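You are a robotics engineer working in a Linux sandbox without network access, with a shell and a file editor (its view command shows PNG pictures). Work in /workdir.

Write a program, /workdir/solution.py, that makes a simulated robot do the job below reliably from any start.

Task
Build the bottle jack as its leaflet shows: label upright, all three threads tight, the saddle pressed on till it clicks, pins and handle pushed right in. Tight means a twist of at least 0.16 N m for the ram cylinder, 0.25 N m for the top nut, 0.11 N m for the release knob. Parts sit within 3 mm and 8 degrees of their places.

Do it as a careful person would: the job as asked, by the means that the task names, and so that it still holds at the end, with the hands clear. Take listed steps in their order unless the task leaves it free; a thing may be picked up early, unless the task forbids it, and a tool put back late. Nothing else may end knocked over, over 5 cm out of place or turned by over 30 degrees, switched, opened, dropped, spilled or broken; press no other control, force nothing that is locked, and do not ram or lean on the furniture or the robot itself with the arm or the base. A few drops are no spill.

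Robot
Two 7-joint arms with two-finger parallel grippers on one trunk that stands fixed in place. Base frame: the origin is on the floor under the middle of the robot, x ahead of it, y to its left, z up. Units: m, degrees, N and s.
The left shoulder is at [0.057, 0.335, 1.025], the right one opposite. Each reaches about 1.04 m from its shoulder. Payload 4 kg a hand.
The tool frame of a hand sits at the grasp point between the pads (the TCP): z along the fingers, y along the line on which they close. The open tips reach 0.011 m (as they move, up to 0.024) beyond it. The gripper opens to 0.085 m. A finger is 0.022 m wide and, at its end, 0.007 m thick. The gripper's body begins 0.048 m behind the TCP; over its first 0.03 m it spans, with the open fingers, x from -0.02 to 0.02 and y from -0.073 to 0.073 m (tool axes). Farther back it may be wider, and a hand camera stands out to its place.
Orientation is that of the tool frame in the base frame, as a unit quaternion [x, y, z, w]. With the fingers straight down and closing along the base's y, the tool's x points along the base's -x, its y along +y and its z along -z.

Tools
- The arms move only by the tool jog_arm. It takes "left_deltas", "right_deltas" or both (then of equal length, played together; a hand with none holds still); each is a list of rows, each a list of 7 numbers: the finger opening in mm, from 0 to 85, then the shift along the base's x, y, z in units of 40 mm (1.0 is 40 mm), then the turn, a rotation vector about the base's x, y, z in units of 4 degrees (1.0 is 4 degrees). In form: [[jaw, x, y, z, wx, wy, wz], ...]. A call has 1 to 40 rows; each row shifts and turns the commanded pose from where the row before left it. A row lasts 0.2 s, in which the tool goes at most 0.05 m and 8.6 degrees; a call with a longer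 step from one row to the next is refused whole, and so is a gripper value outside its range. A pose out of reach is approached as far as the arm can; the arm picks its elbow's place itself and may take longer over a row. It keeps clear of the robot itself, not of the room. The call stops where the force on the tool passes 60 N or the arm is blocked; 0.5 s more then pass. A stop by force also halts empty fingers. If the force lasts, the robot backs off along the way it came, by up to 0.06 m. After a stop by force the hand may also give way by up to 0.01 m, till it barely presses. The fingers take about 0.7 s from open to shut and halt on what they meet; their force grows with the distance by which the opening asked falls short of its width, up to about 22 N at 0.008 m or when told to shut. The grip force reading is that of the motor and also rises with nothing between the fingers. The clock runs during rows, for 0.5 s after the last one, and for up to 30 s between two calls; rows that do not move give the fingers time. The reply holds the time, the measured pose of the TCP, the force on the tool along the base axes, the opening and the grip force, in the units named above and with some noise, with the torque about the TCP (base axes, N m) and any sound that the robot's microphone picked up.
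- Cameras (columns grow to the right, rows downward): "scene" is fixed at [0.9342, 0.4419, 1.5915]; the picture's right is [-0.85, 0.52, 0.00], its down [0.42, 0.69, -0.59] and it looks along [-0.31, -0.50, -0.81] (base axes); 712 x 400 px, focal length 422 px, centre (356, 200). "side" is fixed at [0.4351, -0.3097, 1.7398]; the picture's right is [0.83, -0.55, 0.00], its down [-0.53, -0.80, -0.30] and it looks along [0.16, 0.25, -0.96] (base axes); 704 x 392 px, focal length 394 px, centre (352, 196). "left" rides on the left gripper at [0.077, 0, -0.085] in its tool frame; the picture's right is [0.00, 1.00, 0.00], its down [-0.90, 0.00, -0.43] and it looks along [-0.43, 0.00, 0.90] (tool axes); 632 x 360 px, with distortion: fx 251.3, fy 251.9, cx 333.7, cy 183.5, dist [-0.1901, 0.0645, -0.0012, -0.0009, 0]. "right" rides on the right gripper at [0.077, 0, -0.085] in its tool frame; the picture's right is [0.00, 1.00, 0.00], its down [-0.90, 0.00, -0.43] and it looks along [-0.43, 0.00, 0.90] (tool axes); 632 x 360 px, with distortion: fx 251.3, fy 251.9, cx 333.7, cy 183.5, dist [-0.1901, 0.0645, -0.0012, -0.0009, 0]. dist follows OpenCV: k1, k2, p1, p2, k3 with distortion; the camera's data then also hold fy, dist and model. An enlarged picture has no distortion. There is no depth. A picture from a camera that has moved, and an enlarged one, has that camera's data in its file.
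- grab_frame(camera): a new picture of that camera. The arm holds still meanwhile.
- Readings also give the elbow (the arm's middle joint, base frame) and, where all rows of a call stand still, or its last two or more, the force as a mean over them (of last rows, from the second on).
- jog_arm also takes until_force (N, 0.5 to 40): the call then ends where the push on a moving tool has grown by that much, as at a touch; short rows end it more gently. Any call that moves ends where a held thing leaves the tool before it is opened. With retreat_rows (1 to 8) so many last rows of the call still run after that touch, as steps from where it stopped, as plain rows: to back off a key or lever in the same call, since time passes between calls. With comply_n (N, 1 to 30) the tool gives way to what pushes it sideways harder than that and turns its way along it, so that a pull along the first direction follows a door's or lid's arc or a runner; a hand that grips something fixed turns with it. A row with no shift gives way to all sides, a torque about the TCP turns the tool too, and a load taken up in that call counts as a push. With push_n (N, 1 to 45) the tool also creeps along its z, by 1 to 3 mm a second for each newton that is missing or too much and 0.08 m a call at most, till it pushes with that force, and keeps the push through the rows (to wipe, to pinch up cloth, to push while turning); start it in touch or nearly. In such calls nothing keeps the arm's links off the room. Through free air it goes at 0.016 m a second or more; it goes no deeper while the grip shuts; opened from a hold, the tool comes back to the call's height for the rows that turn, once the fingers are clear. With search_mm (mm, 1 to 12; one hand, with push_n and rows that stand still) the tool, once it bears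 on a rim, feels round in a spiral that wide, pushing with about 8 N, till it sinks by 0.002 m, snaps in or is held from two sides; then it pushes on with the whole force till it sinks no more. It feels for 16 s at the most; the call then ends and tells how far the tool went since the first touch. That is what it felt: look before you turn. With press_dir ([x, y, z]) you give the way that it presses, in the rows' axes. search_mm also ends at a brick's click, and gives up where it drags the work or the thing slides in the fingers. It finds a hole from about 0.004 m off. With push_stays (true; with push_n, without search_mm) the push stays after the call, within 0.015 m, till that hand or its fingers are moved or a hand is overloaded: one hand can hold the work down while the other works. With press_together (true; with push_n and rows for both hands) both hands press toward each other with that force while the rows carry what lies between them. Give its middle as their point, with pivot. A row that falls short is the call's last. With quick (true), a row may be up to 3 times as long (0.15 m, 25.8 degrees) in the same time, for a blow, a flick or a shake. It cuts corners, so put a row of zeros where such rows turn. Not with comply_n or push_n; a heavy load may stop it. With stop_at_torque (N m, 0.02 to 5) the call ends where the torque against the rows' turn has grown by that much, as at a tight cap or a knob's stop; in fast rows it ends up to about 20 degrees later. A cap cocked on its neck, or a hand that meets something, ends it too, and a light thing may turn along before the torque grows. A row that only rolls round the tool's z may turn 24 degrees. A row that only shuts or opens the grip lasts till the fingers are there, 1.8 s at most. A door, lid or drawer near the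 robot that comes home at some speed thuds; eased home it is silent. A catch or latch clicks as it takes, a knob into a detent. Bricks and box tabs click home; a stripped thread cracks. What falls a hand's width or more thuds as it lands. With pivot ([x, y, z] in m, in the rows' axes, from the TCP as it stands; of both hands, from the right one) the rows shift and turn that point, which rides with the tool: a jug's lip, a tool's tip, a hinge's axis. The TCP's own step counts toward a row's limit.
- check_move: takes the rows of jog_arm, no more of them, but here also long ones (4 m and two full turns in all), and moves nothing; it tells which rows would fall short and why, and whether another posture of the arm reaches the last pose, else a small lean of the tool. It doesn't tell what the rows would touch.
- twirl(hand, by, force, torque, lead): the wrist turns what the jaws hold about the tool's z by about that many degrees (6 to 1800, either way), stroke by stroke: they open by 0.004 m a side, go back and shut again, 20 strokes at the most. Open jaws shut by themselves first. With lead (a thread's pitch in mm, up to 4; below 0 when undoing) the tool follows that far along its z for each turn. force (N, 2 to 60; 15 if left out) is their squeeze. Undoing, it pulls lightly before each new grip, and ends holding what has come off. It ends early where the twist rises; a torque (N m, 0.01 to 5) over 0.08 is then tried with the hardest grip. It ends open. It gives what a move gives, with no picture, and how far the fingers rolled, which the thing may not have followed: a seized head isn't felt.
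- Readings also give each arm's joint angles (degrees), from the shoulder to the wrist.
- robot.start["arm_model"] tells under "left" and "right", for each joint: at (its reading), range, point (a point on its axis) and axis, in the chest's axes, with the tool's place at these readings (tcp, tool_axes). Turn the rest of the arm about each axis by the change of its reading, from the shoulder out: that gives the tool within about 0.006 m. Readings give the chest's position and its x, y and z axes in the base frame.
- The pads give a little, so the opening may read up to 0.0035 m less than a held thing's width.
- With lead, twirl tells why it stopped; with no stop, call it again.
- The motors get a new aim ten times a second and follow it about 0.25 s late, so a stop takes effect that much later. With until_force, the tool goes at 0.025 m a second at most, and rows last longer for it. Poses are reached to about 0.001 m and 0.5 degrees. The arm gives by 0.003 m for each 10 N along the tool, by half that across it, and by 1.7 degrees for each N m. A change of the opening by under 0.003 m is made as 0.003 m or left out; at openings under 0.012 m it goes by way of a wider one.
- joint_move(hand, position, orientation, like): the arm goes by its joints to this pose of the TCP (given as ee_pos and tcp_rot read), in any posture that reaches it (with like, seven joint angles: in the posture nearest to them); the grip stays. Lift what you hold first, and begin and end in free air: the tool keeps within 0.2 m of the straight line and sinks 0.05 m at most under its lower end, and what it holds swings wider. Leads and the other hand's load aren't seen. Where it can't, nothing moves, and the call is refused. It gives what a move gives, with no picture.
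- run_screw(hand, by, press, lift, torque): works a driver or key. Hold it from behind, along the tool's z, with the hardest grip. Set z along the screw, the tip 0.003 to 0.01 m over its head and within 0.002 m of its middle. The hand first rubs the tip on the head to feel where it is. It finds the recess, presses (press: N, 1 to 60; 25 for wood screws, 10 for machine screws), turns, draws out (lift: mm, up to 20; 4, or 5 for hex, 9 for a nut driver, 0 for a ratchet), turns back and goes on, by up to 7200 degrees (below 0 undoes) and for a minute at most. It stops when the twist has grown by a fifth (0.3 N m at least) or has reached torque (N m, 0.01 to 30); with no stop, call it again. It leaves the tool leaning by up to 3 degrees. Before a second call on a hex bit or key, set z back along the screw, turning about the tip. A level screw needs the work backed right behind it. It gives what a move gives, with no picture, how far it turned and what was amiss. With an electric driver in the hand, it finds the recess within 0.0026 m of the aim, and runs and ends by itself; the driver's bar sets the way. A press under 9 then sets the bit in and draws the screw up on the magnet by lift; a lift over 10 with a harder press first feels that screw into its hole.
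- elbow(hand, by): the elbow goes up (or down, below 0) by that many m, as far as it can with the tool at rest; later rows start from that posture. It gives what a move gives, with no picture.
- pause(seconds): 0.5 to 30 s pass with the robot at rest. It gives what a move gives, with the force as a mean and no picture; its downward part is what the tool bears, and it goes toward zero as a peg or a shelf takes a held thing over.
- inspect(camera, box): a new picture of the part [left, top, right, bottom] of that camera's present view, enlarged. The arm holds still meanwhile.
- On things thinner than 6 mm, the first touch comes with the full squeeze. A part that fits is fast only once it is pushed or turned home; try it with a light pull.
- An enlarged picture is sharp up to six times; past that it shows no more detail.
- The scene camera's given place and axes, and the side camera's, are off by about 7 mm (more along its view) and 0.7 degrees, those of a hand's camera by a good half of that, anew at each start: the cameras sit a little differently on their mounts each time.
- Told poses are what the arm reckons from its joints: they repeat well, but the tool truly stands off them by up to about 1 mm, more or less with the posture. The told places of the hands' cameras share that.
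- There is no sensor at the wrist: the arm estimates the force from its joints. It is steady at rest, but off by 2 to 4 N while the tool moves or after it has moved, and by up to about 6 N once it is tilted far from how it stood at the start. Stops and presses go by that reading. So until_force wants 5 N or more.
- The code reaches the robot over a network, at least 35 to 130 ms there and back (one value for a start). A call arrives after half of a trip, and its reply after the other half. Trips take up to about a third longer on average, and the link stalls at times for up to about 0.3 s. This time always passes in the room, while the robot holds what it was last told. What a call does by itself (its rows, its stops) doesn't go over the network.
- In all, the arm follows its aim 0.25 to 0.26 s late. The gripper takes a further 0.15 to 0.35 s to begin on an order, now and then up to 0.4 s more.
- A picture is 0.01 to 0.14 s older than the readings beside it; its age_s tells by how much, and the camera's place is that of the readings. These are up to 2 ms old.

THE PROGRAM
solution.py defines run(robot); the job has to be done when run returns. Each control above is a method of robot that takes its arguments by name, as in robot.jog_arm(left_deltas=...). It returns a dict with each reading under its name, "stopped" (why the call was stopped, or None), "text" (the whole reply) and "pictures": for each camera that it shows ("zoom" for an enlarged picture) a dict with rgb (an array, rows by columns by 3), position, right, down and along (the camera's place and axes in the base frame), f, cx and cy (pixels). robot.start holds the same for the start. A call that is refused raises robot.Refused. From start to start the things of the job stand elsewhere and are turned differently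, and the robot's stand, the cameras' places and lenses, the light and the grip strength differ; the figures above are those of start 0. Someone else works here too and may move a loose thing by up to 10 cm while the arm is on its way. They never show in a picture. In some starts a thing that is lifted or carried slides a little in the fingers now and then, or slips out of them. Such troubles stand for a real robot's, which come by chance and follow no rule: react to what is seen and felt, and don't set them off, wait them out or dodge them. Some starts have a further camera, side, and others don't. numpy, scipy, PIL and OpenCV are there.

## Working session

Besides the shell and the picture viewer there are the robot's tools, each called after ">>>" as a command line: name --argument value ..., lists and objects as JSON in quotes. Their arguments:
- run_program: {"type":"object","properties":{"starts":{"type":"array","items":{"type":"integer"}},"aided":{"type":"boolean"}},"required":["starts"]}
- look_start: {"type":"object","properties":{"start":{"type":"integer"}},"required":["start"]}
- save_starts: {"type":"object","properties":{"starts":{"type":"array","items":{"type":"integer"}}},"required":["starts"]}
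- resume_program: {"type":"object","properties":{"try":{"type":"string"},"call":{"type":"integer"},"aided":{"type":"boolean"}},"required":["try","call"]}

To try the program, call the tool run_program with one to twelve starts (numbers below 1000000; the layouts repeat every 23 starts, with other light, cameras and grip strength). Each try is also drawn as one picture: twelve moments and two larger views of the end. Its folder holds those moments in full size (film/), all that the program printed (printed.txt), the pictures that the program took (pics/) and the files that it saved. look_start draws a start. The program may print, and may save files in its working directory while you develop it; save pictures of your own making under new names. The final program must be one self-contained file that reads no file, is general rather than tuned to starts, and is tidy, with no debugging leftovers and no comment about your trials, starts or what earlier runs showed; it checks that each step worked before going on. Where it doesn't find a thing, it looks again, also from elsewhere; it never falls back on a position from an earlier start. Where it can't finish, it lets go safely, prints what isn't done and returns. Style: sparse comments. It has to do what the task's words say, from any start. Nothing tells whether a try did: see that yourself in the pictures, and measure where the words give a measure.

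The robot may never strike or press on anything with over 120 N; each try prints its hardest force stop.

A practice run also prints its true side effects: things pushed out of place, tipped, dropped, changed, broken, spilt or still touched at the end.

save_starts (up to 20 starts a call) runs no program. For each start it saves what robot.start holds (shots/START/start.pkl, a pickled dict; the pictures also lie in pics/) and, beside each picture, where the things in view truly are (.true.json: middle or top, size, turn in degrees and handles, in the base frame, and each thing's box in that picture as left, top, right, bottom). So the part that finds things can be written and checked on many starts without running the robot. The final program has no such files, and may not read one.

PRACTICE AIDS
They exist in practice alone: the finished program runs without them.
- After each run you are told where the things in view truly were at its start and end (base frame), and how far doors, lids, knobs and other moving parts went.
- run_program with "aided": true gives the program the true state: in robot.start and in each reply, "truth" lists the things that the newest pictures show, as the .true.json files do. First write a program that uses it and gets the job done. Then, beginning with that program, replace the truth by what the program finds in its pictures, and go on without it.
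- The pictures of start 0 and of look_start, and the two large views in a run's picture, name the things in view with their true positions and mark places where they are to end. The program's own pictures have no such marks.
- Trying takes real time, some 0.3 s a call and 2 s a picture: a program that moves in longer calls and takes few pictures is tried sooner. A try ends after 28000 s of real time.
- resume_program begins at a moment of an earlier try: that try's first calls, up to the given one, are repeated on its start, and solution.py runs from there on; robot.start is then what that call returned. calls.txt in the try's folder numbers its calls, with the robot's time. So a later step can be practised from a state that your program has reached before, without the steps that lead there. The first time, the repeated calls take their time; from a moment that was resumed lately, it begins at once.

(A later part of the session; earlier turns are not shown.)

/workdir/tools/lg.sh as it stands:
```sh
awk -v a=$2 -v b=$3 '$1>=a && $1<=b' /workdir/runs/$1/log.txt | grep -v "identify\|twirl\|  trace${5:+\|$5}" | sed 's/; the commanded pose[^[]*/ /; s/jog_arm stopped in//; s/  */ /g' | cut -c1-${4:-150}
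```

>>> run_program --starts '[46,47,48,49,50,51,52,53,54,55,56,57]' --aided true

```text
start 46: the program ran to its end; ended at 1430 s after 715 calls; force stops 0; side effects: none; picture: runs/069_start46/film.png
truly, at the start (base frame, m): tank o-ring middle [0.633, 0.124, 0.769], turned -89.0 degrees; oil tank middle [0.703, 0.334, 0.79], turned 72.0 degrees; jack ram middle [0.731, 0.223, 0.82], turned -89.0 degrees; wiper ring middle [0.643, 0.219, 0.769], turned -89.0 degrees; pump plunger middle [0.639, -0.215, 0.786], turned -71.0 degrees; pump lever middle [0.58, -0.02, 0.753], turned 108.0 degrees; clevis pin middle [0.525, -0.258, 0.775], turned -71.0 degrees; clevis pin middle [0.544, -0.313, 0.775], turned -71.0 degrees; jack handle middle [0.645, -0.351, 0.778], turned 19.0 degrees; ram cylinder middle [0.503, 0.049, 0.756], turned -70.0 degrees; top nut middle [0.725, 0.131, 0.771], turned -89.0 degrees; jack saddle middle [0.696, -0.196, 0.758], turned -71.0 degrees; release knob middle [0.859, -0.004, 0.753], turned -24.0 degrees; jack parts board middle [0.724, 0.171, 0.755], turned -89.0 degrees; jack parts board middle [0.624, -0.29, 0.759], turned -71.0 degrees; o-ring carton middle [0.559, 0.426, 0.75], turned -4.0 degrees
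truly, at the end (base frame, m): tank o-ring middle [0.677, -0.036, 0.761], turned 159.0 degrees; oil tank middle [0.677, -0.036, 0.813], turned -91.0 degrees; jack ram middle [0.677, -0.036, 0.83], turned -57.0 degrees; wiper ring middle [0.677, -0.035, 0.887], turned 155.0 degrees; pump plunger middle [0.682, -0.12, 0.796], turned -85.0 degrees; pump lever middle [0.683, -0.124, 0.826], turned -85.0 degrees; clevis pin middle [0.68, -0.09, 0.826], turned -86.0 degrees; clevis pin middle [0.683, -0.12, 0.824], turned -85.0 degrees; jack handle middle [0.692, -0.229, 0.819], turned -85.0 degrees; ram cylinder middle [0.677, -0.036, 0.815], turned -175.0 degrees; top nut middle [0.677, -0.036, 0.876], turned 125.0 degrees; jack saddle middle [0.677, -0.036, 0.905], turned -165.0 degrees; release knob middle [0.637, -0.082, 0.771], turned -6.0 degrees
truly, parts that move: seal kit box left front ear turns from 90 (shut) to 0 (open) degrees: -0 at the start, -0 to -0 on the way, -0 at the end; seal kit box inner wall turns from 90 (shut) to 0 (open) degrees: -0 at the start, -0 to -0 on the way, -0 at the end
done 13 calls 714 clock 1430 real 1575

start 47: the program ran to its end; ended at 1622 s after 793 calls; force stops 0; side effects: none; picture: runs/069_start47/film.png
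truly, at the start (base frame, m): tank o-ring middle [0.482, 0.096, 0.769], turned -90.0 degrees; oil tank middle [0.69, -0.12, 0.79], turned -2.0 degrees; jack ram middle [0.582, 0.193, 0.82], turned -90.0 degrees; wiper ring middle [0.494, 0.191, 0.769], turned -90.0 degrees; pump plunger middle [0.629, -0.276, 0.786], turned -83.0 degrees; pump lever middle [0.416, -0.133, 0.753], turned 113.0 degrees; clevis pin middle [0.509, -0.296, 0.775], turned -83.0 degrees; clevis pin middle [0.516, -0.353, 0.775], turned -83.0 degrees; jack handle middle [0.608, -0.411, 0.778], turned 7.0 degrees; ram cylinder middle [0.672, -0.017, 0.756], turned -56.0 degrees; top nut middle [0.558, 0.287, 0.753], turned 10.0 degrees; jack saddle middle [0.688, -0.269, 0.758], turned -83.0 degrees; release knob middle [0.672, -0.192, 0.753], turned -62.0 degrees; jack parts board middle [0.574, 0.141, 0.755], turned -90.0 degrees; jack parts board middle [0.6, -0.347, 0.759], turned -83.0 degrees; jack base middle [0.589, -0.09, 0.788], turned -90.0 degrees
truly, at the end (base frame, m): tank o-ring middle [0.599, -0.056, 0.761], turned -173.0 degrees; oil tank middle [0.599, -0.056, 0.813], turned -90.0 degrees; jack ram middle [0.599, -0.055, 0.83], turned 18.0 degrees; wiper ring middle [0.599, -0.055, 0.887], turned 107.0 degrees; pump plunger middle [0.599, -0.14, 0.796], turned -89.0 degrees; pump lever middle [0.6, -0.144, 0.826], turned -89.0 degrees; clevis pin middle [0.599, -0.11, 0.826], turned -89.0 degrees; clevis pin middle [0.6, -0.14, 0.824], turned -89.0 degrees; jack handle middle [0.602, -0.249, 0.819], turned -89.0 degrees; ram cylinder middle [0.599, -0.056, 0.815], turned -75.0 degrees; top nut middle [0.599, -0.056, 0.876], turned -113.0 degrees; jack saddle middle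 [0.599, -0.055, 0.905], turned -135.0 degrees; release knob middle [0.556, -0.1, 0.771], turned 179.0 degrees; seal kit box left front ear middle [0.437, 0.537, 0.741], turned to -0.0 degrees (shut 90.0, open 0.0); o-ring carton middle [0.459, 0.376, 0.75], turned -4.0 degrees; seal kit box left side middle [0.437, 0.644, 0.741], turned to 0.0 degrees (shut 90.0, open 0.0)
truly, parts that move: seal kit box left front ear turns from 90 (shut) to 0 (open) degrees: -0 at the start, -0 to -0 on the way, -0 at the end; seal kit box left side turns from 90 (shut) to 0 (open) degrees: 0 at the start, 0 to 0 on the way, 0 at the end; seal kit box inner wall turns from 90 (shut) to 0 (open) degrees: -0 at the start, -0 to -0 on the way, -0 at the end; seal kit box right front ear turns from 90 (shut) to 0 (open) degrees: -0 at the start, -0 to -0 on the way, -0 at the end; seal kit box front wall turns from 90 (shut) to 0 (open) degrees: -0 at the start, -0 to -0 on the way, -0 at the end
241 ram cylinder: the ram cylinder is not where it was seen
done 13 calls 793 clock 1622 real 1634

start 48: the program ran to its end; ended at 1368 s after 634 calls; force stops 0; side effects: none; picture: runs/069_start48/film.png
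truly, at the start (base frame, m): tank o-ring middle [0.417, 0.22, 0.769], turned -90.0 degrees; oil tank middle [0.597, 0.308, 0.808], turned -90.0 degrees; jack ram middle [0.516, 0.317, 0.82], turned -90.0 degrees; wiper ring middle [0.429, 0.315, 0.769], turned -90.0 degrees; pump plunger middle [0.538, -0.188, 0.786], turned -80.0 degrees; pump lever middle [0.377, -0.037, 0.753], turned 77.0 degrees; clevis pin middle [0.419, -0.213, 0.775], turned -80.0 degrees; clevis pin middle [0.429, -0.27, 0.775], turned -80.0 degrees; jack handle middle [0.523, -0.323, 0.778], turned 10.0 degrees; ram cylinder middle [0.465, 0.106, 0.756], turned 10.0 degrees; top nut middle [0.457, -0.068, 0.753], turned 98.0 degrees; jack saddle middle [0.699, -0.195, 0.75], turned -156.0 degrees; release knob middle [0.714, -0.123, 0.753], turned -145.0 degrees; jack parts board middle [0.509, 0.265, 0.755], turned -90.0 degrees; paste tin middle [0.559, 0.476, 0.749], turned -90.0 degrees; o-ring carton middle [0.459, 0.476, 0.75], turned -4.0 degrees
truly, at the end (base frame, m): tank o-ring middle [0.601, 0.044, 0.761], turned 65.0 degrees; oil tank middle [0.6, 0.045, 0.813], turned -91.0 degrees; jack ram middle [0.6, 0.044, 0.83], turned -18.0 degrees; wiper ring middle [0.6, 0.044, 0.887], turned 89.0 degrees; pump plunger middle [0.598, -0.04, 0.796], turned -90.0 degrees; pump lever middle [0.598, -0.044, 0.826], turned -90.0 degrees; clevis pin middle [0.598, -0.01, 0.826], turned -91.0 degrees; clevis pin middle [0.598, -0.04, 0.824], turned -90.0 degrees; jack handle middle [0.598, -0.149, 0.819], turned -90.0 degrees; ram cylinder middle [0.6, 0.044, 0.815], turned 89.0 degrees; top nut middle [0.6, 0.044, 0.876], turned 8.0 degrees; jack saddle middle [0.6, 0.044, 0.905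], turned 7.0 degrees; release knob middle [0.556, 0.002, 0.771], turned 48.0 degrees; o-ring carton middle [0.459, 0.476, 0.75], turned -4.0 degrees; jack parts board middle [0.512, -0.26, 0.759], turned -80.0 degrees; seal kit box left front ear middle [0.437, 0.637, 0.741], turned to -0.0 degrees (shut 90.0, open 0.0)
truly, parts that move: seal kit box left front ear turns from 90 (shut) to 0 (open) degrees: -0 at the start, -0 to -0 on the way, -0 at the end
done 13 calls 634 clock 1368 real 1452

start 49: the program ran to its end; ended at 1544 s after 720 calls; force stops 0; side effects: none; picture: runs/069_start49/film.png
truly, at the start (base frame, m): tank o-ring middle [0.512, 0.177, 0.769], turned -86.0 degrees; oil tank middle [0.625, 0.386, 0.79], turned -123.0 degrees; jack ram middle [0.605, 0.281, 0.82], turned -86.0 degrees; wiper ring middle [0.517, 0.273, 0.769], turned -86.0 degrees; pump plunger middle [0.615, -0.169, 0.786], turned -104.0 degrees; pump lever middle [0.705, 0.038, 0.753], turned -56.0 degrees; clevis pin middle [0.496, -0.143, 0.775], turned -104.0 degrees; clevis pin middle [0.482, -0.2, 0.775], turned -104.0 degrees; jack handle middle [0.547, -0.286, 0.778], turned -14.0 degrees; ram cylinder middle [0.437, 0.054, 0.756], turned -136.0 degrees; top nut middle [0.604, 0.189, 0.771], turned -86.0 degrees; jack saddle middle [0.71, -0.056, 0.75], turned 171.0 degrees; release knob middle [0.426, -0.055, 0.753], turned 135.0 degrees; jack parts board middle [0.563, -0.224, 0.759], turned -104.0 degrees; jack base middle [0.589, 0.01, 0.788], turned -90.0 degrees; jack parts board middle [0.601, 0.229, 0.755], turned -86.0 degrees
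truly, at the end (base frame, m): tank o-ring middle [0.599, 0.044, 0.761], turned 155.0 degrees; oil tank middle [0.599, 0.044, 0.813], turned -90.0 degrees; jack ram middle [0.599, 0.043, 0.83], turned 45.0 degrees; wiper ring middle [0.599, 0.044, 0.887], turned 72.0 degrees; pump plunger middle [0.599, -0.041, 0.796], turned -89.0 degrees; pump lever middle [0.599, -0.045, 0.826], turned -90.0 degrees; clevis pin middle [0.599, -0.01, 0.826], turned -90.0 degrees; clevis pin middle [0.599, -0.041, 0.824], turned -90.0 degrees; jack handle middle [0.599, -0.15, 0.819], turned -90.0 degrees; ram cylinder middle [0.599, 0.044, 0.815], turned 75.0 degrees; top nut middle [0.599, 0.044, 0.876], turned 122.0 degrees; jack saddle middle [0.599, 0.043, 0.905], turned -129.0 degrees; release knob middle [0.556, 0.0, 0.771], turned 137.0 degrees; o-ring carton middle [0.459, 0.476, 0.75], turned -4.0 degrees; seal kit box left front ear middle [0.437, 0.637, 0.741], turned to -0.0 degrees (shut 90.0, open 0.0)
truly, parts that move: seal kit box left front ear turns from 90 (shut) to 0 (open) degrees: -0 at the start, -0 to -0 on the way, -0 at the end; seal kit box inner wall turns from 90 (shut) to 0 (open) degrees: -0 at the start, -0 to -0 on the way, -0 at the end
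done 13 calls 719 clock 1544 real 1629

start 50: the program ran to its end; ended at 1418 s after 689 calls; force stops 0; side effects: none; picture: runs/069_start50/film.png
truly, at the start (base frame, m): tank o-ring middle [0.453, 0.137, 0.769], turned -78.0 degrees; oil tank middle [0.712, 0.039, 0.79], turned 175.0 degrees; jack ram middle [0.53, 0.253, 0.82], turned -78.0 degrees; wiper ring middle [0.444, 0.232, 0.769], turned -78.0 degrees; pump plunger middle [0.646, -0.254, 0.786], turned -96.0 degrees; pump lever middle [0.581, -0.282, 0.771], turned -96.0 degrees; clevis pin middle [0.524, -0.246, 0.775], turned -96.0 degrees; clevis pin middle [0.519, -0.304, 0.775], turned -96.0 degrees; jack handle middle [0.595, -0.38, 0.778], turned -6.0 degrees; ram cylinder middle [0.404, -0.051, 0.756], turned -177.0 degrees; top nut middle [0.4, 0.038, 0.753], turned -19.0 degrees; jack saddle middle [0.705, -0.261, 0.758], turned -96.0 degrees; release knob middle [0.685, -0.128, 0.753], turned 163.0 degrees; jack base middle [0.589, -0.04, 0.788], turned -90.0 degrees; jack parts board middle [0.601, -0.316, 0.759], turned -96.0 degrees; jack parts board middle [0.533, 0.2, 0.755], turned -78.0 degrees
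truly, at the end (base frame, m): tank o-ring middle [0.599, -0.006, 0.761], turned 172.0 degrees; oil tank middle [0.6, -0.006, 0.813], turned -88.0 degrees; jack ram middle [0.599, -0.006, 0.83], turned -76.0 degrees; wiper ring middle [0.599, -0.006, 0.887], turned 164.0 degrees; pump plunger middle [0.599, -0.09, 0.796], turned -89.0 degrees; pump lever middle [0.6, -0.094, 0.826], turned -89.0 degrees; clevis pin middle [0.6, -0.06, 0.826], turned -90.0 degrees; clevis pin middle [0.6, -0.09, 0.824], turned -89.0 degrees; jack handle middle [0.601, -0.2, 0.82], turned -89.0 degrees; ram cylinder middle [0.599, -0.006, 0.815], turned 95.0 degrees; top nut middle [0.599, -0.006, 0.876], turned -56.0 degrees; jack saddle middle [0.599, -0.006, 0.905], turned -91.0 degrees; release knob middle [0.556, -0.05, 0.771], turned -120.0 degrees; o-ring carton middle [0.459, 0.426, 0.75], turned -4.0 degrees; seal kit box left front ear middle [0.437, 0.587, 0.741], turned to -0.0 degrees (shut 90.0, open 0.0)
truly, parts that move: seal kit box left front ear turns from 90 (shut) to 0 (open) degrees: -0 at the start, -0 to -0 on the way, -0 at the end; seal kit box front wall turns from 90 (shut) to 0 (open) degrees: -0 at the start, -0 to -0 on the way, -0 at the end; seal kit box left side turns from 90 (shut) to 0 (open) degrees: 0 at the start, 0 to 0 on the way, 0 at the end
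469 plunger: the plunger is no longer in the fingers
done 13 calls 689 clock 1418 real 1514

start 51: the program ran to its end; ended at 1630 s after 780 calls; force stops 0; side effects: none; picture: runs/069_start51/film.png
truly, at the start (base frame, m): tank o-ring middle [0.546, 0.048, 0.769], turned -80.0 degrees; oil tank middle [0.708, 0.285, 0.79], turned 152.0 degrees; jack ram middle [0.628, 0.161, 0.82], turned -80.0 degrees; wiper ring middle [0.542, 0.144, 0.769], turned -80.0 degrees; pump plunger middle [0.677, -0.296, 0.786], turned -83.0 degrees; pump lever middle [0.619, -0.338, 0.771], turned -83.0 degrees; clevis pin middle [0.557, -0.316, 0.775], turned -83.0 degrees; clevis pin middle [0.564, -0.373, 0.775], turned -83.0 degrees; jack handle middle [0.655, -0.431, 0.778], turned 7.0 degrees; ram cylinder middle [0.565, 0.265, 0.756], turned 164.0 degrees; top nut middle [0.636, 0.069, 0.771], turned -80.0 degrees; jack saddle middle [0.79, -0.141, 0.75], turned 49.0 degrees; release knob middle [0.539, -0.143, 0.753], turned -26.0 degrees; jack parts board middle [0.629, 0.108, 0.755], turned -80.0 degrees; o-ring carton middle [0.559, 0.376, 0.75], turned -4.0 degrees; paste tin middle [0.659, 0.376, 0.749], turned -90.0 degrees
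truly, at the end (base frame, m): tank o-ring middle [0.686, -0.063, 0.761], turned 174.0 degrees; oil tank middle [0.686, -0.063, 0.813], turned -88.0 degrees; jack ram middle [0.686, -0.063, 0.83], turned 173.0 degrees; wiper ring middle [0.686, -0.063, 0.887], turned 168.0 degrees; pump plunger middle [0.691, -0.147, 0.796], turned -86.0 degrees; pump lever middle [0.692, -0.151, 0.826], turned -86.0 degrees; clevis pin middle [0.69, -0.117, 0.826], turned -86.0 degrees; clevis pin middle [0.692, -0.147, 0.824], turned -86.0 degrees; jack handle middle [0.698, -0.256, 0.819], turned -86.0 degrees; ram cylinder middle [0.686, -0.063, 0.815], turned 138.0 degrees; top nut middle [0.686, -0.063, 0.876], turned -170.0 degrees; jack saddle middle [0.686, -0.063, 0.905], turned -7.0 degrees; release knob middle [0.646, -0.109, 0.771], turned -39.0 degrees
truly, parts that move: seal kit box left front ear turns from 90 (shut) to 0 (open) degrees: -0 at the start, -0 to -0 on the way, -0 at the end; seal kit box inner wall turns from 90 (shut) to 0 (open) degrees: -0 at the start, -0 to -0 on the way, -0 at the end; seal kit box left side turns from 90 (shut) to 0 (open) degrees: 0 at the start, 0 to 0 on the way, 0 at the end
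done 13 calls 780 clock 1630 real 1573

start 52: the program ran to its end; ended at 1528 s after 736 calls; force stops 0; side effects: none; picture: runs/069_start52/film.png
truly, at the start (base frame, m): tank o-ring middle [0.541, 0.2, 0.769], turned -100.0 degrees; oil tank middle [0.854, 0.278, 0.79], turned -95.0 degrees; jack ram middle [0.657, 0.277, 0.82], turned -100.0 degrees; wiper ring middle [0.57, 0.291, 0.769], turned -100.0 degrees; pump plunger middle [0.702, -0.12, 0.786], turned -91.0 degrees; pump lever middle [0.639, -0.153, 0.771], turned -91.0 degrees; clevis pin middle [0.58, -0.123, 0.775], turned -91.0 degrees; clevis pin middle [0.579, -0.181, 0.775], turned -91.0 degrees; jack handle middle [0.662, -0.25, 0.778], turned -1.0 degrees; ram cylinder middle [0.577, 0.007, 0.756], turned 58.0 degrees; top nut middle [0.478, -0.049, 0.753], turned -98.0 degrees; jack saddle middle [0.808, -0.019, 0.75], turned -83.0 degrees; release knob middle [0.761, -0.183, 0.76], turned -91.0 degrees; jack parts board middle [0.663, -0.185, 0.759], turned -91.0 degrees; jack parts board middle [0.64, 0.227, 0.755], turned -100.0 degrees; jack base middle [0.689, 0.01, 0.788], turned -90.0 degrees
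truly, at the end (base frame, m): tank o-ring middle [0.69, 0.071, 0.761], turned 143.0 degrees; oil tank middle [0.689, 0.072, 0.813], turned -89.0 degrees; jack ram middle [0.69, 0.072, 0.83], turned 15.0 degrees; wiper ring middle [0.69, 0.072, 0.887], turned 137.0 degrees; pump plunger middle [0.69, -0.012, 0.796], turned -88.0 degrees; pump lever middle [0.691, -0.017, 0.826], turned -89.0 degrees; clevis pin middle [0.691, 0.018, 0.826], turned -89.0 degrees; clevis pin middle [0.691, -0.012, 0.824], turned -89.0 degrees; jack handle middle [0.693, -0.122, 0.82], turned -89.0 degrees; ram cylinder middle [0.689, 0.072, 0.815], turned -167.0 degrees; top nut middle [0.689, 0.072, 0.876], turned -176.0 degrees; jack saddle middle [0.69, 0.072, 0.905], turned -98.0 degrees; release knob middle [0.647, 0.027, 0.771], turned -28.0 degrees
truly, parts that move: seal kit box left front ear turns from 90 (shut) to 0 (open) degrees: -0 at the start, -0 to -0 on the way, -0 at the end; seal kit box inner wall turns from 90 (shut) to 0 (open) degrees: -0 at the start, -0 to -0 on the way, -0 at the end
done 13 calls 736 clock 1528 real 1662

start 53: the program ran to its end; ended at 1459 s after 721 calls; force stops 1, the hardest at 60 N; side effects: none; picture: runs/069_start53/film.png
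truly, at the start (base frame, m): tank o-ring middle [0.592, 0.184, 0.769], turned -118.0 degrees; oil tank middle [0.791, 0.175, 0.808], turned -118.0 degrees; jack ram middle [0.726, 0.222, 0.82], turned -118.0 degrees; wiper ring middle [0.647, 0.262, 0.769], turned -118.0 degrees; pump plunger middle [0.717, -0.27, 0.786], turned -81.0 degrees; pump lever middle [0.662, -0.314, 0.771], turned -81.0 degrees; clevis pin middle [0.598, -0.293, 0.775], turned -81.0 degrees; clevis pin middle [0.607, -0.351, 0.775], turned -81.0 degrees; jack handle middle [0.701, -0.405, 0.778], turned 9.0 degrees; ram cylinder middle [0.581, -0.12, 0.756], turned -129.0 degrees; top nut middle [0.581, -0.042, 0.753], turned -103.0 degrees; jack saddle middle [0.777, -0.261, 0.758], turned -81.0 degrees; release knob middle [0.787, -0.322, 0.76], turned -81.0 degrees; jack parts board middle [0.694, 0.18, 0.755], turned -118.0 degrees; o-ring carton middle [0.559, 0.376, 0.75], turned -4.0 degrees; paste tin middle [0.659, 0.376, 0.749], turned -90.0 degrees
truly, at the end (base frame, m): tank o-ring middle [0.698, -0.086, 0.761], turned 146.0 degrees; oil tank middle [0.698, -0.087, 0.813], turned -90.0 degrees; jack ram middle [0.698, -0.085, 0.83], turned -130.0 degrees; wiper ring middle [0.698, -0.086, 0.887], turned 123.0 degrees; pump plunger middle [0.7, -0.17, 0.796], turned -88.0 degrees; pump lever middle [0.701, -0.174, 0.826], turned -87.0 degrees; clevis pin middle [0.7, -0.14, 0.826], turned -88.0 degrees; clevis pin middle [0.701, -0.17, 0.824], turned 93.0 degrees; jack handle middle [0.706, -0.279, 0.819], turned -87.0 degrees; ram cylinder middle [0.698, -0.086, 0.815], turned -178.0 degrees; top nut middle [0.698, -0.086, 0.876], turned -166.0 degrees; jack saddle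 middle [0.698, -0.085, 0.905], turned -73.0 degrees; release knob middle [0.656, -0.131, 0.771], turned -9.0 degrees
truly, parts that move: seal kit box left front ear turns from 90 (shut) to 0 (open) degrees: -0 at the start, -0 to -0 on the way, -0 at the end; seal kit box left side turns from 90 (shut) to 0 (open) degrees: 0 at the start, 0 to 0 on the way, 0 at the end
587 plunger pin: the plunger pin is no longer in the fingers
done 13 calls 716 clock 1459 real 1529

start 54: the program ran to its end; ended at 1654 s after 814 calls; force stops 0; side effects: none; picture: runs/069_start54/film.png
truly, at the start (base frame, m): tank o-ring middle [0.465, 0.191, 0.769], turned -96.0 degrees; oil tank middle [0.696, -0.006, 0.79], turned -179.0 degrees; jack ram middle [0.575, 0.276, 0.82], turned -96.0 degrees; wiper ring middle [0.487, 0.284, 0.769], turned -96.0 degrees; pump plunger middle [0.6, -0.177, 0.786], turned -88.0 degrees; pump lever middle [0.407, -0.05, 0.753], turned -65.0 degrees; clevis pin middle [0.479, -0.185, 0.775], turned -88.0 degrees; clevis pin middle [0.481, -0.243, 0.775], turned -88.0 degrees; jack handle middle [0.566, -0.309, 0.778], turned 2.0 degrees; ram cylinder middle [0.647, 0.382, 0.756], turned -12.0 degrees; top nut middle [0.557, 0.185, 0.771], turned -96.0 degrees; jack saddle middle [0.623, -0.107, 0.75], turned -88.0 degrees; release knob middle [0.68, -0.077, 0.753], turned -46.0 degrees; paste tin middle [0.559, 0.476, 0.749], turned -90.0 degrees; jack parts board middle [0.564, -0.244, 0.759], turned -88.0 degrees; o-ring carton middle [0.459, 0.476, 0.75], turned -4.0 degrees
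truly, at the end (base frame, m): tank o-ring middle [0.599, 0.043, 0.761], turned 144.0 degrees; oil tank middle [0.6, 0.044, 0.813], turned -94.0 degrees; jack ram middle [0.599, 0.044, 0.83], turned -93.0 degrees; wiper ring middle [0.599, 0.044, 0.887], turned 149.0 degrees; pump lever middle [0.599, -0.044, 0.826], turned -89.0 degrees; clevis pin middle [0.599, -0.01, 0.826], turned -90.0 degrees; clevis pin middle [0.599, -0.04, 0.824], turned -89.0 degrees; jack handle middle [0.601, -0.15, 0.819], turned -89.0 degrees; ram cylinder middle [0.599, 0.044, 0.815], turned 90.0 degrees; top nut middle [0.599, 0.044, 0.876], turned -46.0 degrees; jack saddle middle [0.599, 0.044, 0.905], turned 62.0 degrees; release knob middle [0.556, 0.0, 0.771], turned -135.0 degrees; o-ring carton middle [0.459, 0.476, 0.75], turned -4.0 degrees; seal kit box left front ear middle [0.437, 0.637, 0.741], turned to -0.0 degrees (shut 90.0, open 0.0)
truly, parts that move: seal kit box left front ear turns from 90 (shut) to 0 (open) degrees: -0 at the start, -0 to -0 on the way, -0 at the end; seal kit box inner wall turns from 90 (shut) to 0 (open) degrees: -0 at the start, -0 to -0 on the way, -0 at the end
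412 top nut: the fingers did not close on the top nut
641 post pin: the post pin is no longer in the fingers
done 13 calls 812 clock 1654 real 1667

start 55: the program ran to its end; ended at 1483 s after 702 calls; force stops 0; side effects: none; picture: runs/069_start55/film.png
truly, at the start (base frame, m): tank o-ring middle [0.568, 0.179, 0.769], turned -83.0 degrees; oil tank middle [0.8, -0.076, 0.79], turned -170.0 degrees; jack ram middle [0.655, 0.288, 0.82], turned -83.0 degrees; wiper ring middle [0.568, 0.275, 0.769], turned -83.0 degrees; pump plunger middle [0.692, -0.244, 0.786], turned -83.0 degrees; pump lever middle [0.51, -0.097, 0.753], turned -106.0 degrees; clevis pin middle [0.572, -0.263, 0.775], turned -83.0 degrees; clevis pin middle [0.578, -0.32, 0.775], turned -83.0 degrees; jack handle middle [0.67, -0.379, 0.778], turned 7.0 degrees; ram cylinder middle [0.532, 0.083, 0.756], turned 18.0 degrees; top nut middle [0.659, 0.196, 0.771], turned -83.0 degrees; jack saddle middle [0.78, -0.148, 0.75], turned 180.0 degrees; release knob middle [0.581, -0.045, 0.753], turned -81.0 degrees; o-ring carton middle [0.559, 0.426, 0.75], turned -4.0 degrees; jack parts board middle [0.654, 0.236, 0.755], turned -83.0 degrees; jack parts board middle [0.662, -0.314, 0.759], turned -83.0 degrees
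truly, at the end (base frame, m): tank o-ring middle [0.666, -0.017, 0.761], turned 160.0 degrees; oil tank middle [0.665, -0.017, 0.813], turned -86.0 degrees; jack ram middle [0.666, -0.017, 0.83], turned 4.0 degrees; wiper ring middle [0.666, -0.017, 0.887], turned 169.0 degrees; pump plunger middle [0.672, -0.101, 0.796], turned -84.0 degrees; pump lever middle [0.673, -0.105, 0.826], turned -84.0 degrees; clevis pin middle [0.67, -0.071, 0.826], turned -85.0 degrees; clevis pin middle [0.673, -0.101, 0.824], turned -84.0 degrees; jack handle middle [0.683, -0.21, 0.819], turned -85.0 degrees; ram cylinder middle [0.666, -0.017, 0.815], turned 156.0 degrees; top nut middle [0.666, -0.017, 0.876], turned 73.0 degrees; jack saddle middle [0.666, -0.017, 0.905], turned 154.0 degrees; release knob middle [0.626, -0.064, 0.771], turned 121.0 degrees
truly, parts that move: seal kit box left front ear turns from 90 (shut) to 0 (open) degrees: -0 at the start, -0 to -0 on the way, -0 at the end; seal kit box left side turns from 90 (shut) to 0 (open) degrees: 0 at the start, 0 to 0 on the way, 0 at the end; seal kit box front wall turns from 90 (shut) to 0 (open) degrees: -0 at the start, -0 to -0 on the way, -0 at the end; seal kit box inner wall turns from 90 (shut) to 0 (open) degrees: -0 at the start, -0 to -0 on the way, -0 at the end
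done 13 calls 701 clock 1483 real 1612

start 56: the program ran to its end; ended at 1372 s after 765 calls; force stops 0; side effects: none; picture: runs/069_start56/film.png
truly, at the start (base frame, m): tank o-ring middle [0.627, 0.149, 0.769], turned -90.0 degrees; oil tank middle [0.807, 0.235, 0.808], turned -90.0 degrees; jack ram middle [0.727, 0.245, 0.82], turned -90.0 degrees; wiper ring middle [0.639, 0.244, 0.769], turned -90.0 degrees; pump plunger middle [0.701, -0.24, 0.786], turned -93.0 degrees; pump lever middle [0.54, -0.082, 0.753], turned -113.0 degrees; clevis pin middle [0.58, -0.238, 0.775], turned -93.0 degrees; clevis pin middle [0.577, -0.296, 0.775], turned -93.0 degrees; jack handle middle [0.657, -0.368, 0.778], turned -3.0 degrees; ram cylinder middle [0.694, 0.336, 0.755], turned 48.0 degrees; top nut middle [0.478, 0.051, 0.753], turned -165.0 degrees; jack saddle middle [0.837, -0.125, 0.75], turned -139.0 degrees; release knob middle [0.849, -0.217, 0.753], turned -115.0 degrees; jack parts board middle [0.66, -0.304, 0.759], turned -93.0 degrees; jack base middle [0.689, -0.04, 0.788], turned -90.0 degrees; o-ring carton middle [0.559, 0.426, 0.75], turned -4.0 degrees
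truly, at the end (base frame, m): tank o-ring middle [0.671, -0.02, 0.761], turned 175.0 degrees; oil tank middle [0.671, -0.021, 0.813], turned -87.0 degrees; jack ram middle [0.671, -0.02, 0.83], turned 173.0 degrees; wiper ring middle [0.64, 0.244, 0.769], turned -90.0 degrees; pump plunger middle [0.701, -0.24, 0.786], turned -93.0 degrees; pump lever middle [0.54, -0.082, 0.753], turned -113.0 degrees; clevis pin middle [0.58, -0.238, 0.775], turned -93.0 degrees; clevis pin middle [0.577, -0.296, 0.775], turned -93.0 degrees; jack handle middle [0.657, -0.368, 0.778], turned -3.0 degrees; ram cylinder middle [0.67, -0.02, 0.815], turned 156.0 degrees; top nut middle [0.478, 0.051, 0.753], turned -165.0 degrees; jack saddle middle [0.837, -0.125, 0.75], turned -139.0 degrees; release knob middle [0.632, -0.068, 0.771], turned 121.0 degrees
truly, parts that move: seal kit box left front ear turns from 90 (shut) to 0 (open) degrees: -0 at the start, -0 to -0 on the way, -0 at the end; seal kit box inner wall turns from 90 (shut) to 0 (open) degrees: -0 at the start, -0 to -0 on the way, -0 at the end; seal kit box right front ear turns from 90 (shut) to 0 (open) degrees: -0 at the start, -0 to -0 on the way, -0 at the end; seal kit box front wall turns from 90 (shut) to 0 (open) degrees: -0 at the start, -0 to -0 on the way, -0 at the end; seal kit box wall top turns from 90 (shut) to 0 (open) degrees: -0 at the start, -0 to -0 on the way, -0 at the end; seal kit box left side turns from 90 (shut) to 0 (open) degrees: 0 at the start, 0 to 0 on the way, 0 at the end
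100 release knob: the release knob is not where it was seen
547 top nut: the top nut is not where it was seen
597 top nut: the top nut is not where it was seen
750 Stopped because the top nut is nowhere to be seen. Not done: top nut, wiper ring, saddle, plunger, lever, post pin, plunger pin, handle
done 5 calls 764 clock 1372 real 1364

start 57: the program ran to its end; ended at 1799 s after 854 calls; force stops 0; side effects: none; picture: runs/069_start57/film.png
truly, at the start (base frame, m): tank o-ring middle [0.487, 0.054, 0.769], turned -93.0 degrees; oil tank middle [0.657, 0.282, 0.79], turned -170.0 degrees; jack ram middle [0.592, 0.146, 0.82], turned -93.0 degrees; wiper ring middle [0.505, 0.148, 0.769], turned -93.0 degrees; pump plunger middle [0.611, -0.296, 0.786], turned -85.0 degrees; pump lever middle [0.553, -0.336, 0.771], turned -85.0 degrees; clevis pin middle [0.491, -0.311, 0.775], turned -85.0 degrees; clevis pin middle [0.496, -0.369, 0.775], turned -85.0 degrees; jack handle middle [0.586, -0.429, 0.778], turned 5.0 degrees; ram cylinder middle [0.762, -0.132, 0.756], turned 113.0 degrees; top nut middle [0.478, -0.072, 0.753], turned -84.0 degrees; jack saddle middle [0.671, -0.29, 0.758], turned -85.0 degrees; release knob middle [0.438, -0.184, 0.753], turned 152.0 degrees; jack parts board middle [0.582, 0.094, 0.755], turned -93.0 degrees; jack base middle [0.639, -0.09, 0.788], turned -90.0 degrees; o-ring carton middle [0.509, 0.376, 0.75], turned -4.0 degrees
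truly, at the end (base frame, m): tank o-ring middle [0.65, -0.056, 0.761], turned -68.0 degrees; oil tank middle [0.649, -0.056, 0.813], turned -89.0 degrees; jack ram middle [0.649, -0.056, 0.83], turned 169.0 degrees; wiper ring middle [0.649, -0.056, 0.887], turned 147.0 degrees; pump plunger middle [0.649, -0.14, 0.796], turned 90.0 degrees; pump lever middle [0.65, -0.144, 0.826], turned -89.0 degrees; clevis pin middle [0.65, -0.11, 0.826], turned -90.0 degrees; clevis pin middle [0.65, -0.14, 0.824], turned -89.0 degrees; jack handle middle [0.651, -0.25, 0.819], turned -89.0 degrees; ram cylinder middle [0.649, -0.056, 0.815], turned 168.0 degrees; top nut middle [0.649, -0.056, 0.876], turned -112.0 degrees; jack saddle middle [0.649, -0.056, 0.905], turned -45.0 degrees; release knob middle [0.606, -0.1, 0.771], turned -115.0 degrees; seal kit box left front ear middle [0.487, 0.537, 0.741], turned to -0.0 degrees (shut 90.0, open 0.0); o-ring carton middle [0.509, 0.376, 0.75], turned -4.0 degrees
truly, parts that move: seal kit box left front ear turns from 90 (shut) to 0 (open) degrees: -0 at the start, -0 to -0 on the way, -0 at the end; seal kit box inner wall turns from 90 (shut) to 0 (open) degrees: -0 at the start, -0 to -0 on the way, -0 at the end; seal kit box left side turns from 90 (shut) to 0 (open) degrees: 0 at the start, 0 to 0 on the way, 0 at the end; seal kit box right front ear turns from 90 (shut) to 0 (open) degrees: -0 at the start, -0 to -0 on the way, -0 at the end; seal kit box wall top turns from 90 (shut) to 0 (open) degrees: -0 at the start, -0 to -0 on the way, -0 at the end; seal kit box front wall turns from 90 (shut) to 0 (open) degrees: -0 at the start, -0 to -0 on the way, -0 at the end
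524 plunger: the plunger is no longer in the fingers
589 plunger: the plunger is no longer in the fingers
765 handle: the handle is no longer in the fingers
done 13 calls 850 clock 1798 real 1766
```

```bash
cd /workdir; grep -n "top nut" runs/069_start56/log.txt | cut -c1-210 | head -24; echo; grep -n "60 N\|force on\|SHORT" runs/069_*/log.txt | cut -c1-260 | head -20; sh tools/lg.sh 069_start53 560 690 190 "trace\|  base\|squeeze" | head -40
```

```text
13:  42    18  identify top nut 0  rough [0.04] zoom [] 
23:  64    18  identify top nut 0.57  rough [0.59, 0.39, 0.21, 0.21] zoom [0.57] [476.8  50.2 753. ] yaw 15 t0 e[-1.2 -0.8 -0. ] y-165 t0
162: 542  1118 INSTALL top nut
163: 542  1118 PLAN top nut to goal left tilt 15/15 w44 cost 1.6 0s
164: 547  1126  spot top nut s0.33/0.33x10 
165: 547  1126 !! top nut: the top nut is not where it was seen
166: 576  1154  identify top nut 0  rough [0.08] zoom [] 
167: 578  1154  identify top nut 0.43  rough [0.4, 0.33, 0.31, 0.23] zoom [0.43] [477.1  50.2 753. ] yaw 15 t0 e[-0.9 -0.8  0. ] y-165 t0
168: 586  1154  identify top nut 0 askew rough [0.4, 0.39, 0.35, 0.34] zoom [0.42, 0.43, 0.43, 0.39] 
170: 586  1154 PLAN top nut to goal left tilt 15/15 w44 cost 1.6 0s
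171: 597  1199  spot top nut s0.34/0.34x10 
172: 597  1199 !! top nut: the top nut is not where it was seen
173: 621  1210  identify top nut 0  rough [0.05] zoom [] 
174: 627  1210  identify top nut 0  rough [0.32, 0.29, 0.26, 0.25] zoom [0.36, 0.21, 0.15] 
175: 635  1210  identify top nut 0 askew rough [0.37, 0.36, 0.35, 0.32] zoom [0.33, 0.34, 0.33, 0.35] 
176: 635  1210 survey 35s missing ['top nut']
177: 664  1256  identify top nut 0  rough [0.04] zoom [] 
179: 670  1256  identify top nut 0  rough [0.38, 0.25, 0.25, 0.24] zoom [0.36, 0.26] 
180: 678  1256  identify top nut 0 askew rough [0.39, 0.38, 0.38, 0.38] zoom [0.36, 0.31, 0.33, 0.36] 
181: 678  1256 survey 40s missing ['top nut']
182: 700  1282  identify top nut 0  rough [0.05] zoom [] 
183: 708  1282  identify top nut 0  rough [0.42, 0.31, 0.29, 0.25] zoom [0.39, 0.18, 0.26, 0.17] 
184: 716  1282  identify top nut 0 askew rough [0.39, 0.39, 0.39, 0.38] zoom [0.38, 0.38, 0.38, 0.38] 
185: 716  1282 survey 40s missing ['top nut']

runs/069_start46/log.txt:127: 314   657   SHORT jog_arm ['right hand out of reach, approached as far as the arm can: row 33 (row 33: joint 7 at its end (1 is at the shoulder); short by 0.0 m and 4.0 degrees)']
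runs/069_start52/log.txt:165: 476  1116   SHORT jog_arm ['left hand out of reach, approached as far as the arm can: row 35 (row 35: joint 7 at its end (1 is at the shoulder); short by 0.001 m and 4.0 degrees)']
runs/069_start53/log.txt:66: 219   453    jog_arm stopped in row 3 (right hand): the force on the tool passed its limit at 60 N (the reading [] [[-0.1, 0.2, -0.7]]
runs/069_start55/log.txt:104: 310   736   SHORT jog_arm ['right hand out of reach, approached as far as the arm can: row 33 (row 33: joint 7 at its end (1 is at the shoulder); short by 0.0 m and 4.0 degrees)']
 560 1223 place s0.44/0.44x1 [0.3 0.3 0. ] [0. 0. 0.]
 561 1228 let go at [-0.7 0.1 7.7] F [-0.9 0.4 -1.8]
 563 1231 finish
 565 1231 height post pin 6.8 s0.33/0.5x4 e[ 0.3 -0.2 0.8] y-85 t27
 573 1245 row 16 (right hand): touch [] [[-1.8, -0.3, 1.4]]
 575 1248 press post pin 0 -0.4
 577 1248 height post pin -0.2 s0.71/0.71x3 e[0.3 0.6 1.2] y-89 t26
 577 1248 INSTALL plunger pin
 577 1248 PLAN plunger pin to goal right tilt 0/15 w16 cost 3.2 1s
 581 1255 spot plunger pin s0.7/0.7x1 moved [-0.1 1.1 0. ] e[ 0.6 0.6 -0.2] y-81 t0
 586 1264 joint_move stopped (right hand): the held thing left the tool [] []
 587 1266 !! plunger pin: the plunger pin is no longer in the fingers
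 630 1300 survey 32s missing []
 630 1300 PLAN plunger pin to goal right tilt 10/33 w16 cost 2.1 0s
 640 1335 spot plunger pin s0.71/0.71x1 moved [ 0.3 0.6 -0. ] e[ 0.8 0.2 -0.2] y49 t62
 650 1350 load plunger pin True s0.69/0.69x1 slid [-0.1 0.1 0. ] [-0. -0. 0.1] e[-0.5 1. -0.2] y104 t92
 652 1350 place s0.59/0.59x1 [-0.2 0.2 -0. ] [0. 0. 0.]
 653 1355 let go at [-0.6 -0.3 8.2] F [-0.9 -0.2 0.1]
 655 1358 finish
 657 1358 height plunger pin 9.0 s0.18/0.61x4 e[0.3 0.5 0.5] y-17 t89
 665 1373 row 18 (right hand): touch [] [[-2.0, 2.5, -0.2]]
 667 1377 press plunger pin 0 -1.1
 669 1377 height plunger pin 0.3 s0.71/0.71x3 e[-0. 0.8 0.8] y93 t94
 669 1377 INSTALL handle
 669 1377 PLAN handle to goal right tilt 0/0 w15.6 cost 2.3 0s
 675 1388 spot handle s0.71/0.71x1 moved [0.3 1.2 0. ] e[ 0.4 0.5 -0.3] y9 t4
 690 1415 load handle True s0.72/0.72x1 slid [ 0.2 -0. -0.2] [ 0. -0.3 0. ] e[ 0.2 -0.2 -0.8] y-89 t1
```

```bash
cd /workdir; wc -l src/*.py; sh tools/lg.sh 069_start56 530 620 220 "squeeze\|trace\|  base" | head -80
```

```text
   329 src/00_head.py
    70 src/10_hand.py
    39 src/15_shapes.py
   244 src/20_vision.py
   287 src/30_arm.py
   215 src/40_parts.py
   307 src/45_bench.py
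   184 src/50_plan.py
   473 src/60_job.py
   164 src/90_dev.py
  2312 total
 534 1104 load ram True s0.46/0.49x14 slid [ 0.9 -0.1 -0.2] [ 0.1 0.7 -0. ] e[ 0.9 -0.9 -0.1] y174 t1
 536 1104 place s0.51/0.51x1 [0.2 0.4 0. ] [0. 0. 0.]
 538 1115 let go at [0.8 0.2 0.3] F [ 4. -0.3 -1.2]
 540 1118 finish
 542 1118 height ram 2.1 s0.52/0.59x4 e[-0.2 -1.6 2.7] y173 t0
 542 1118 INSTALL top nut
 542 1118 PLAN top nut to goal left tilt 15/15 w44 cost 1.6 0s
 547 1126 spot top nut s0.33/0.33x10 
 547 1126 !! top nut: the top nut is not where it was seen
 586 1154 survey 33s missing []
 586 1154 PLAN top nut to goal left tilt 15/15 w44 cost 1.6 0s
 597 1199 spot top nut s0.34/0.34x10 
 597 1199 !! top nut: the top nut is not where it was seen
```

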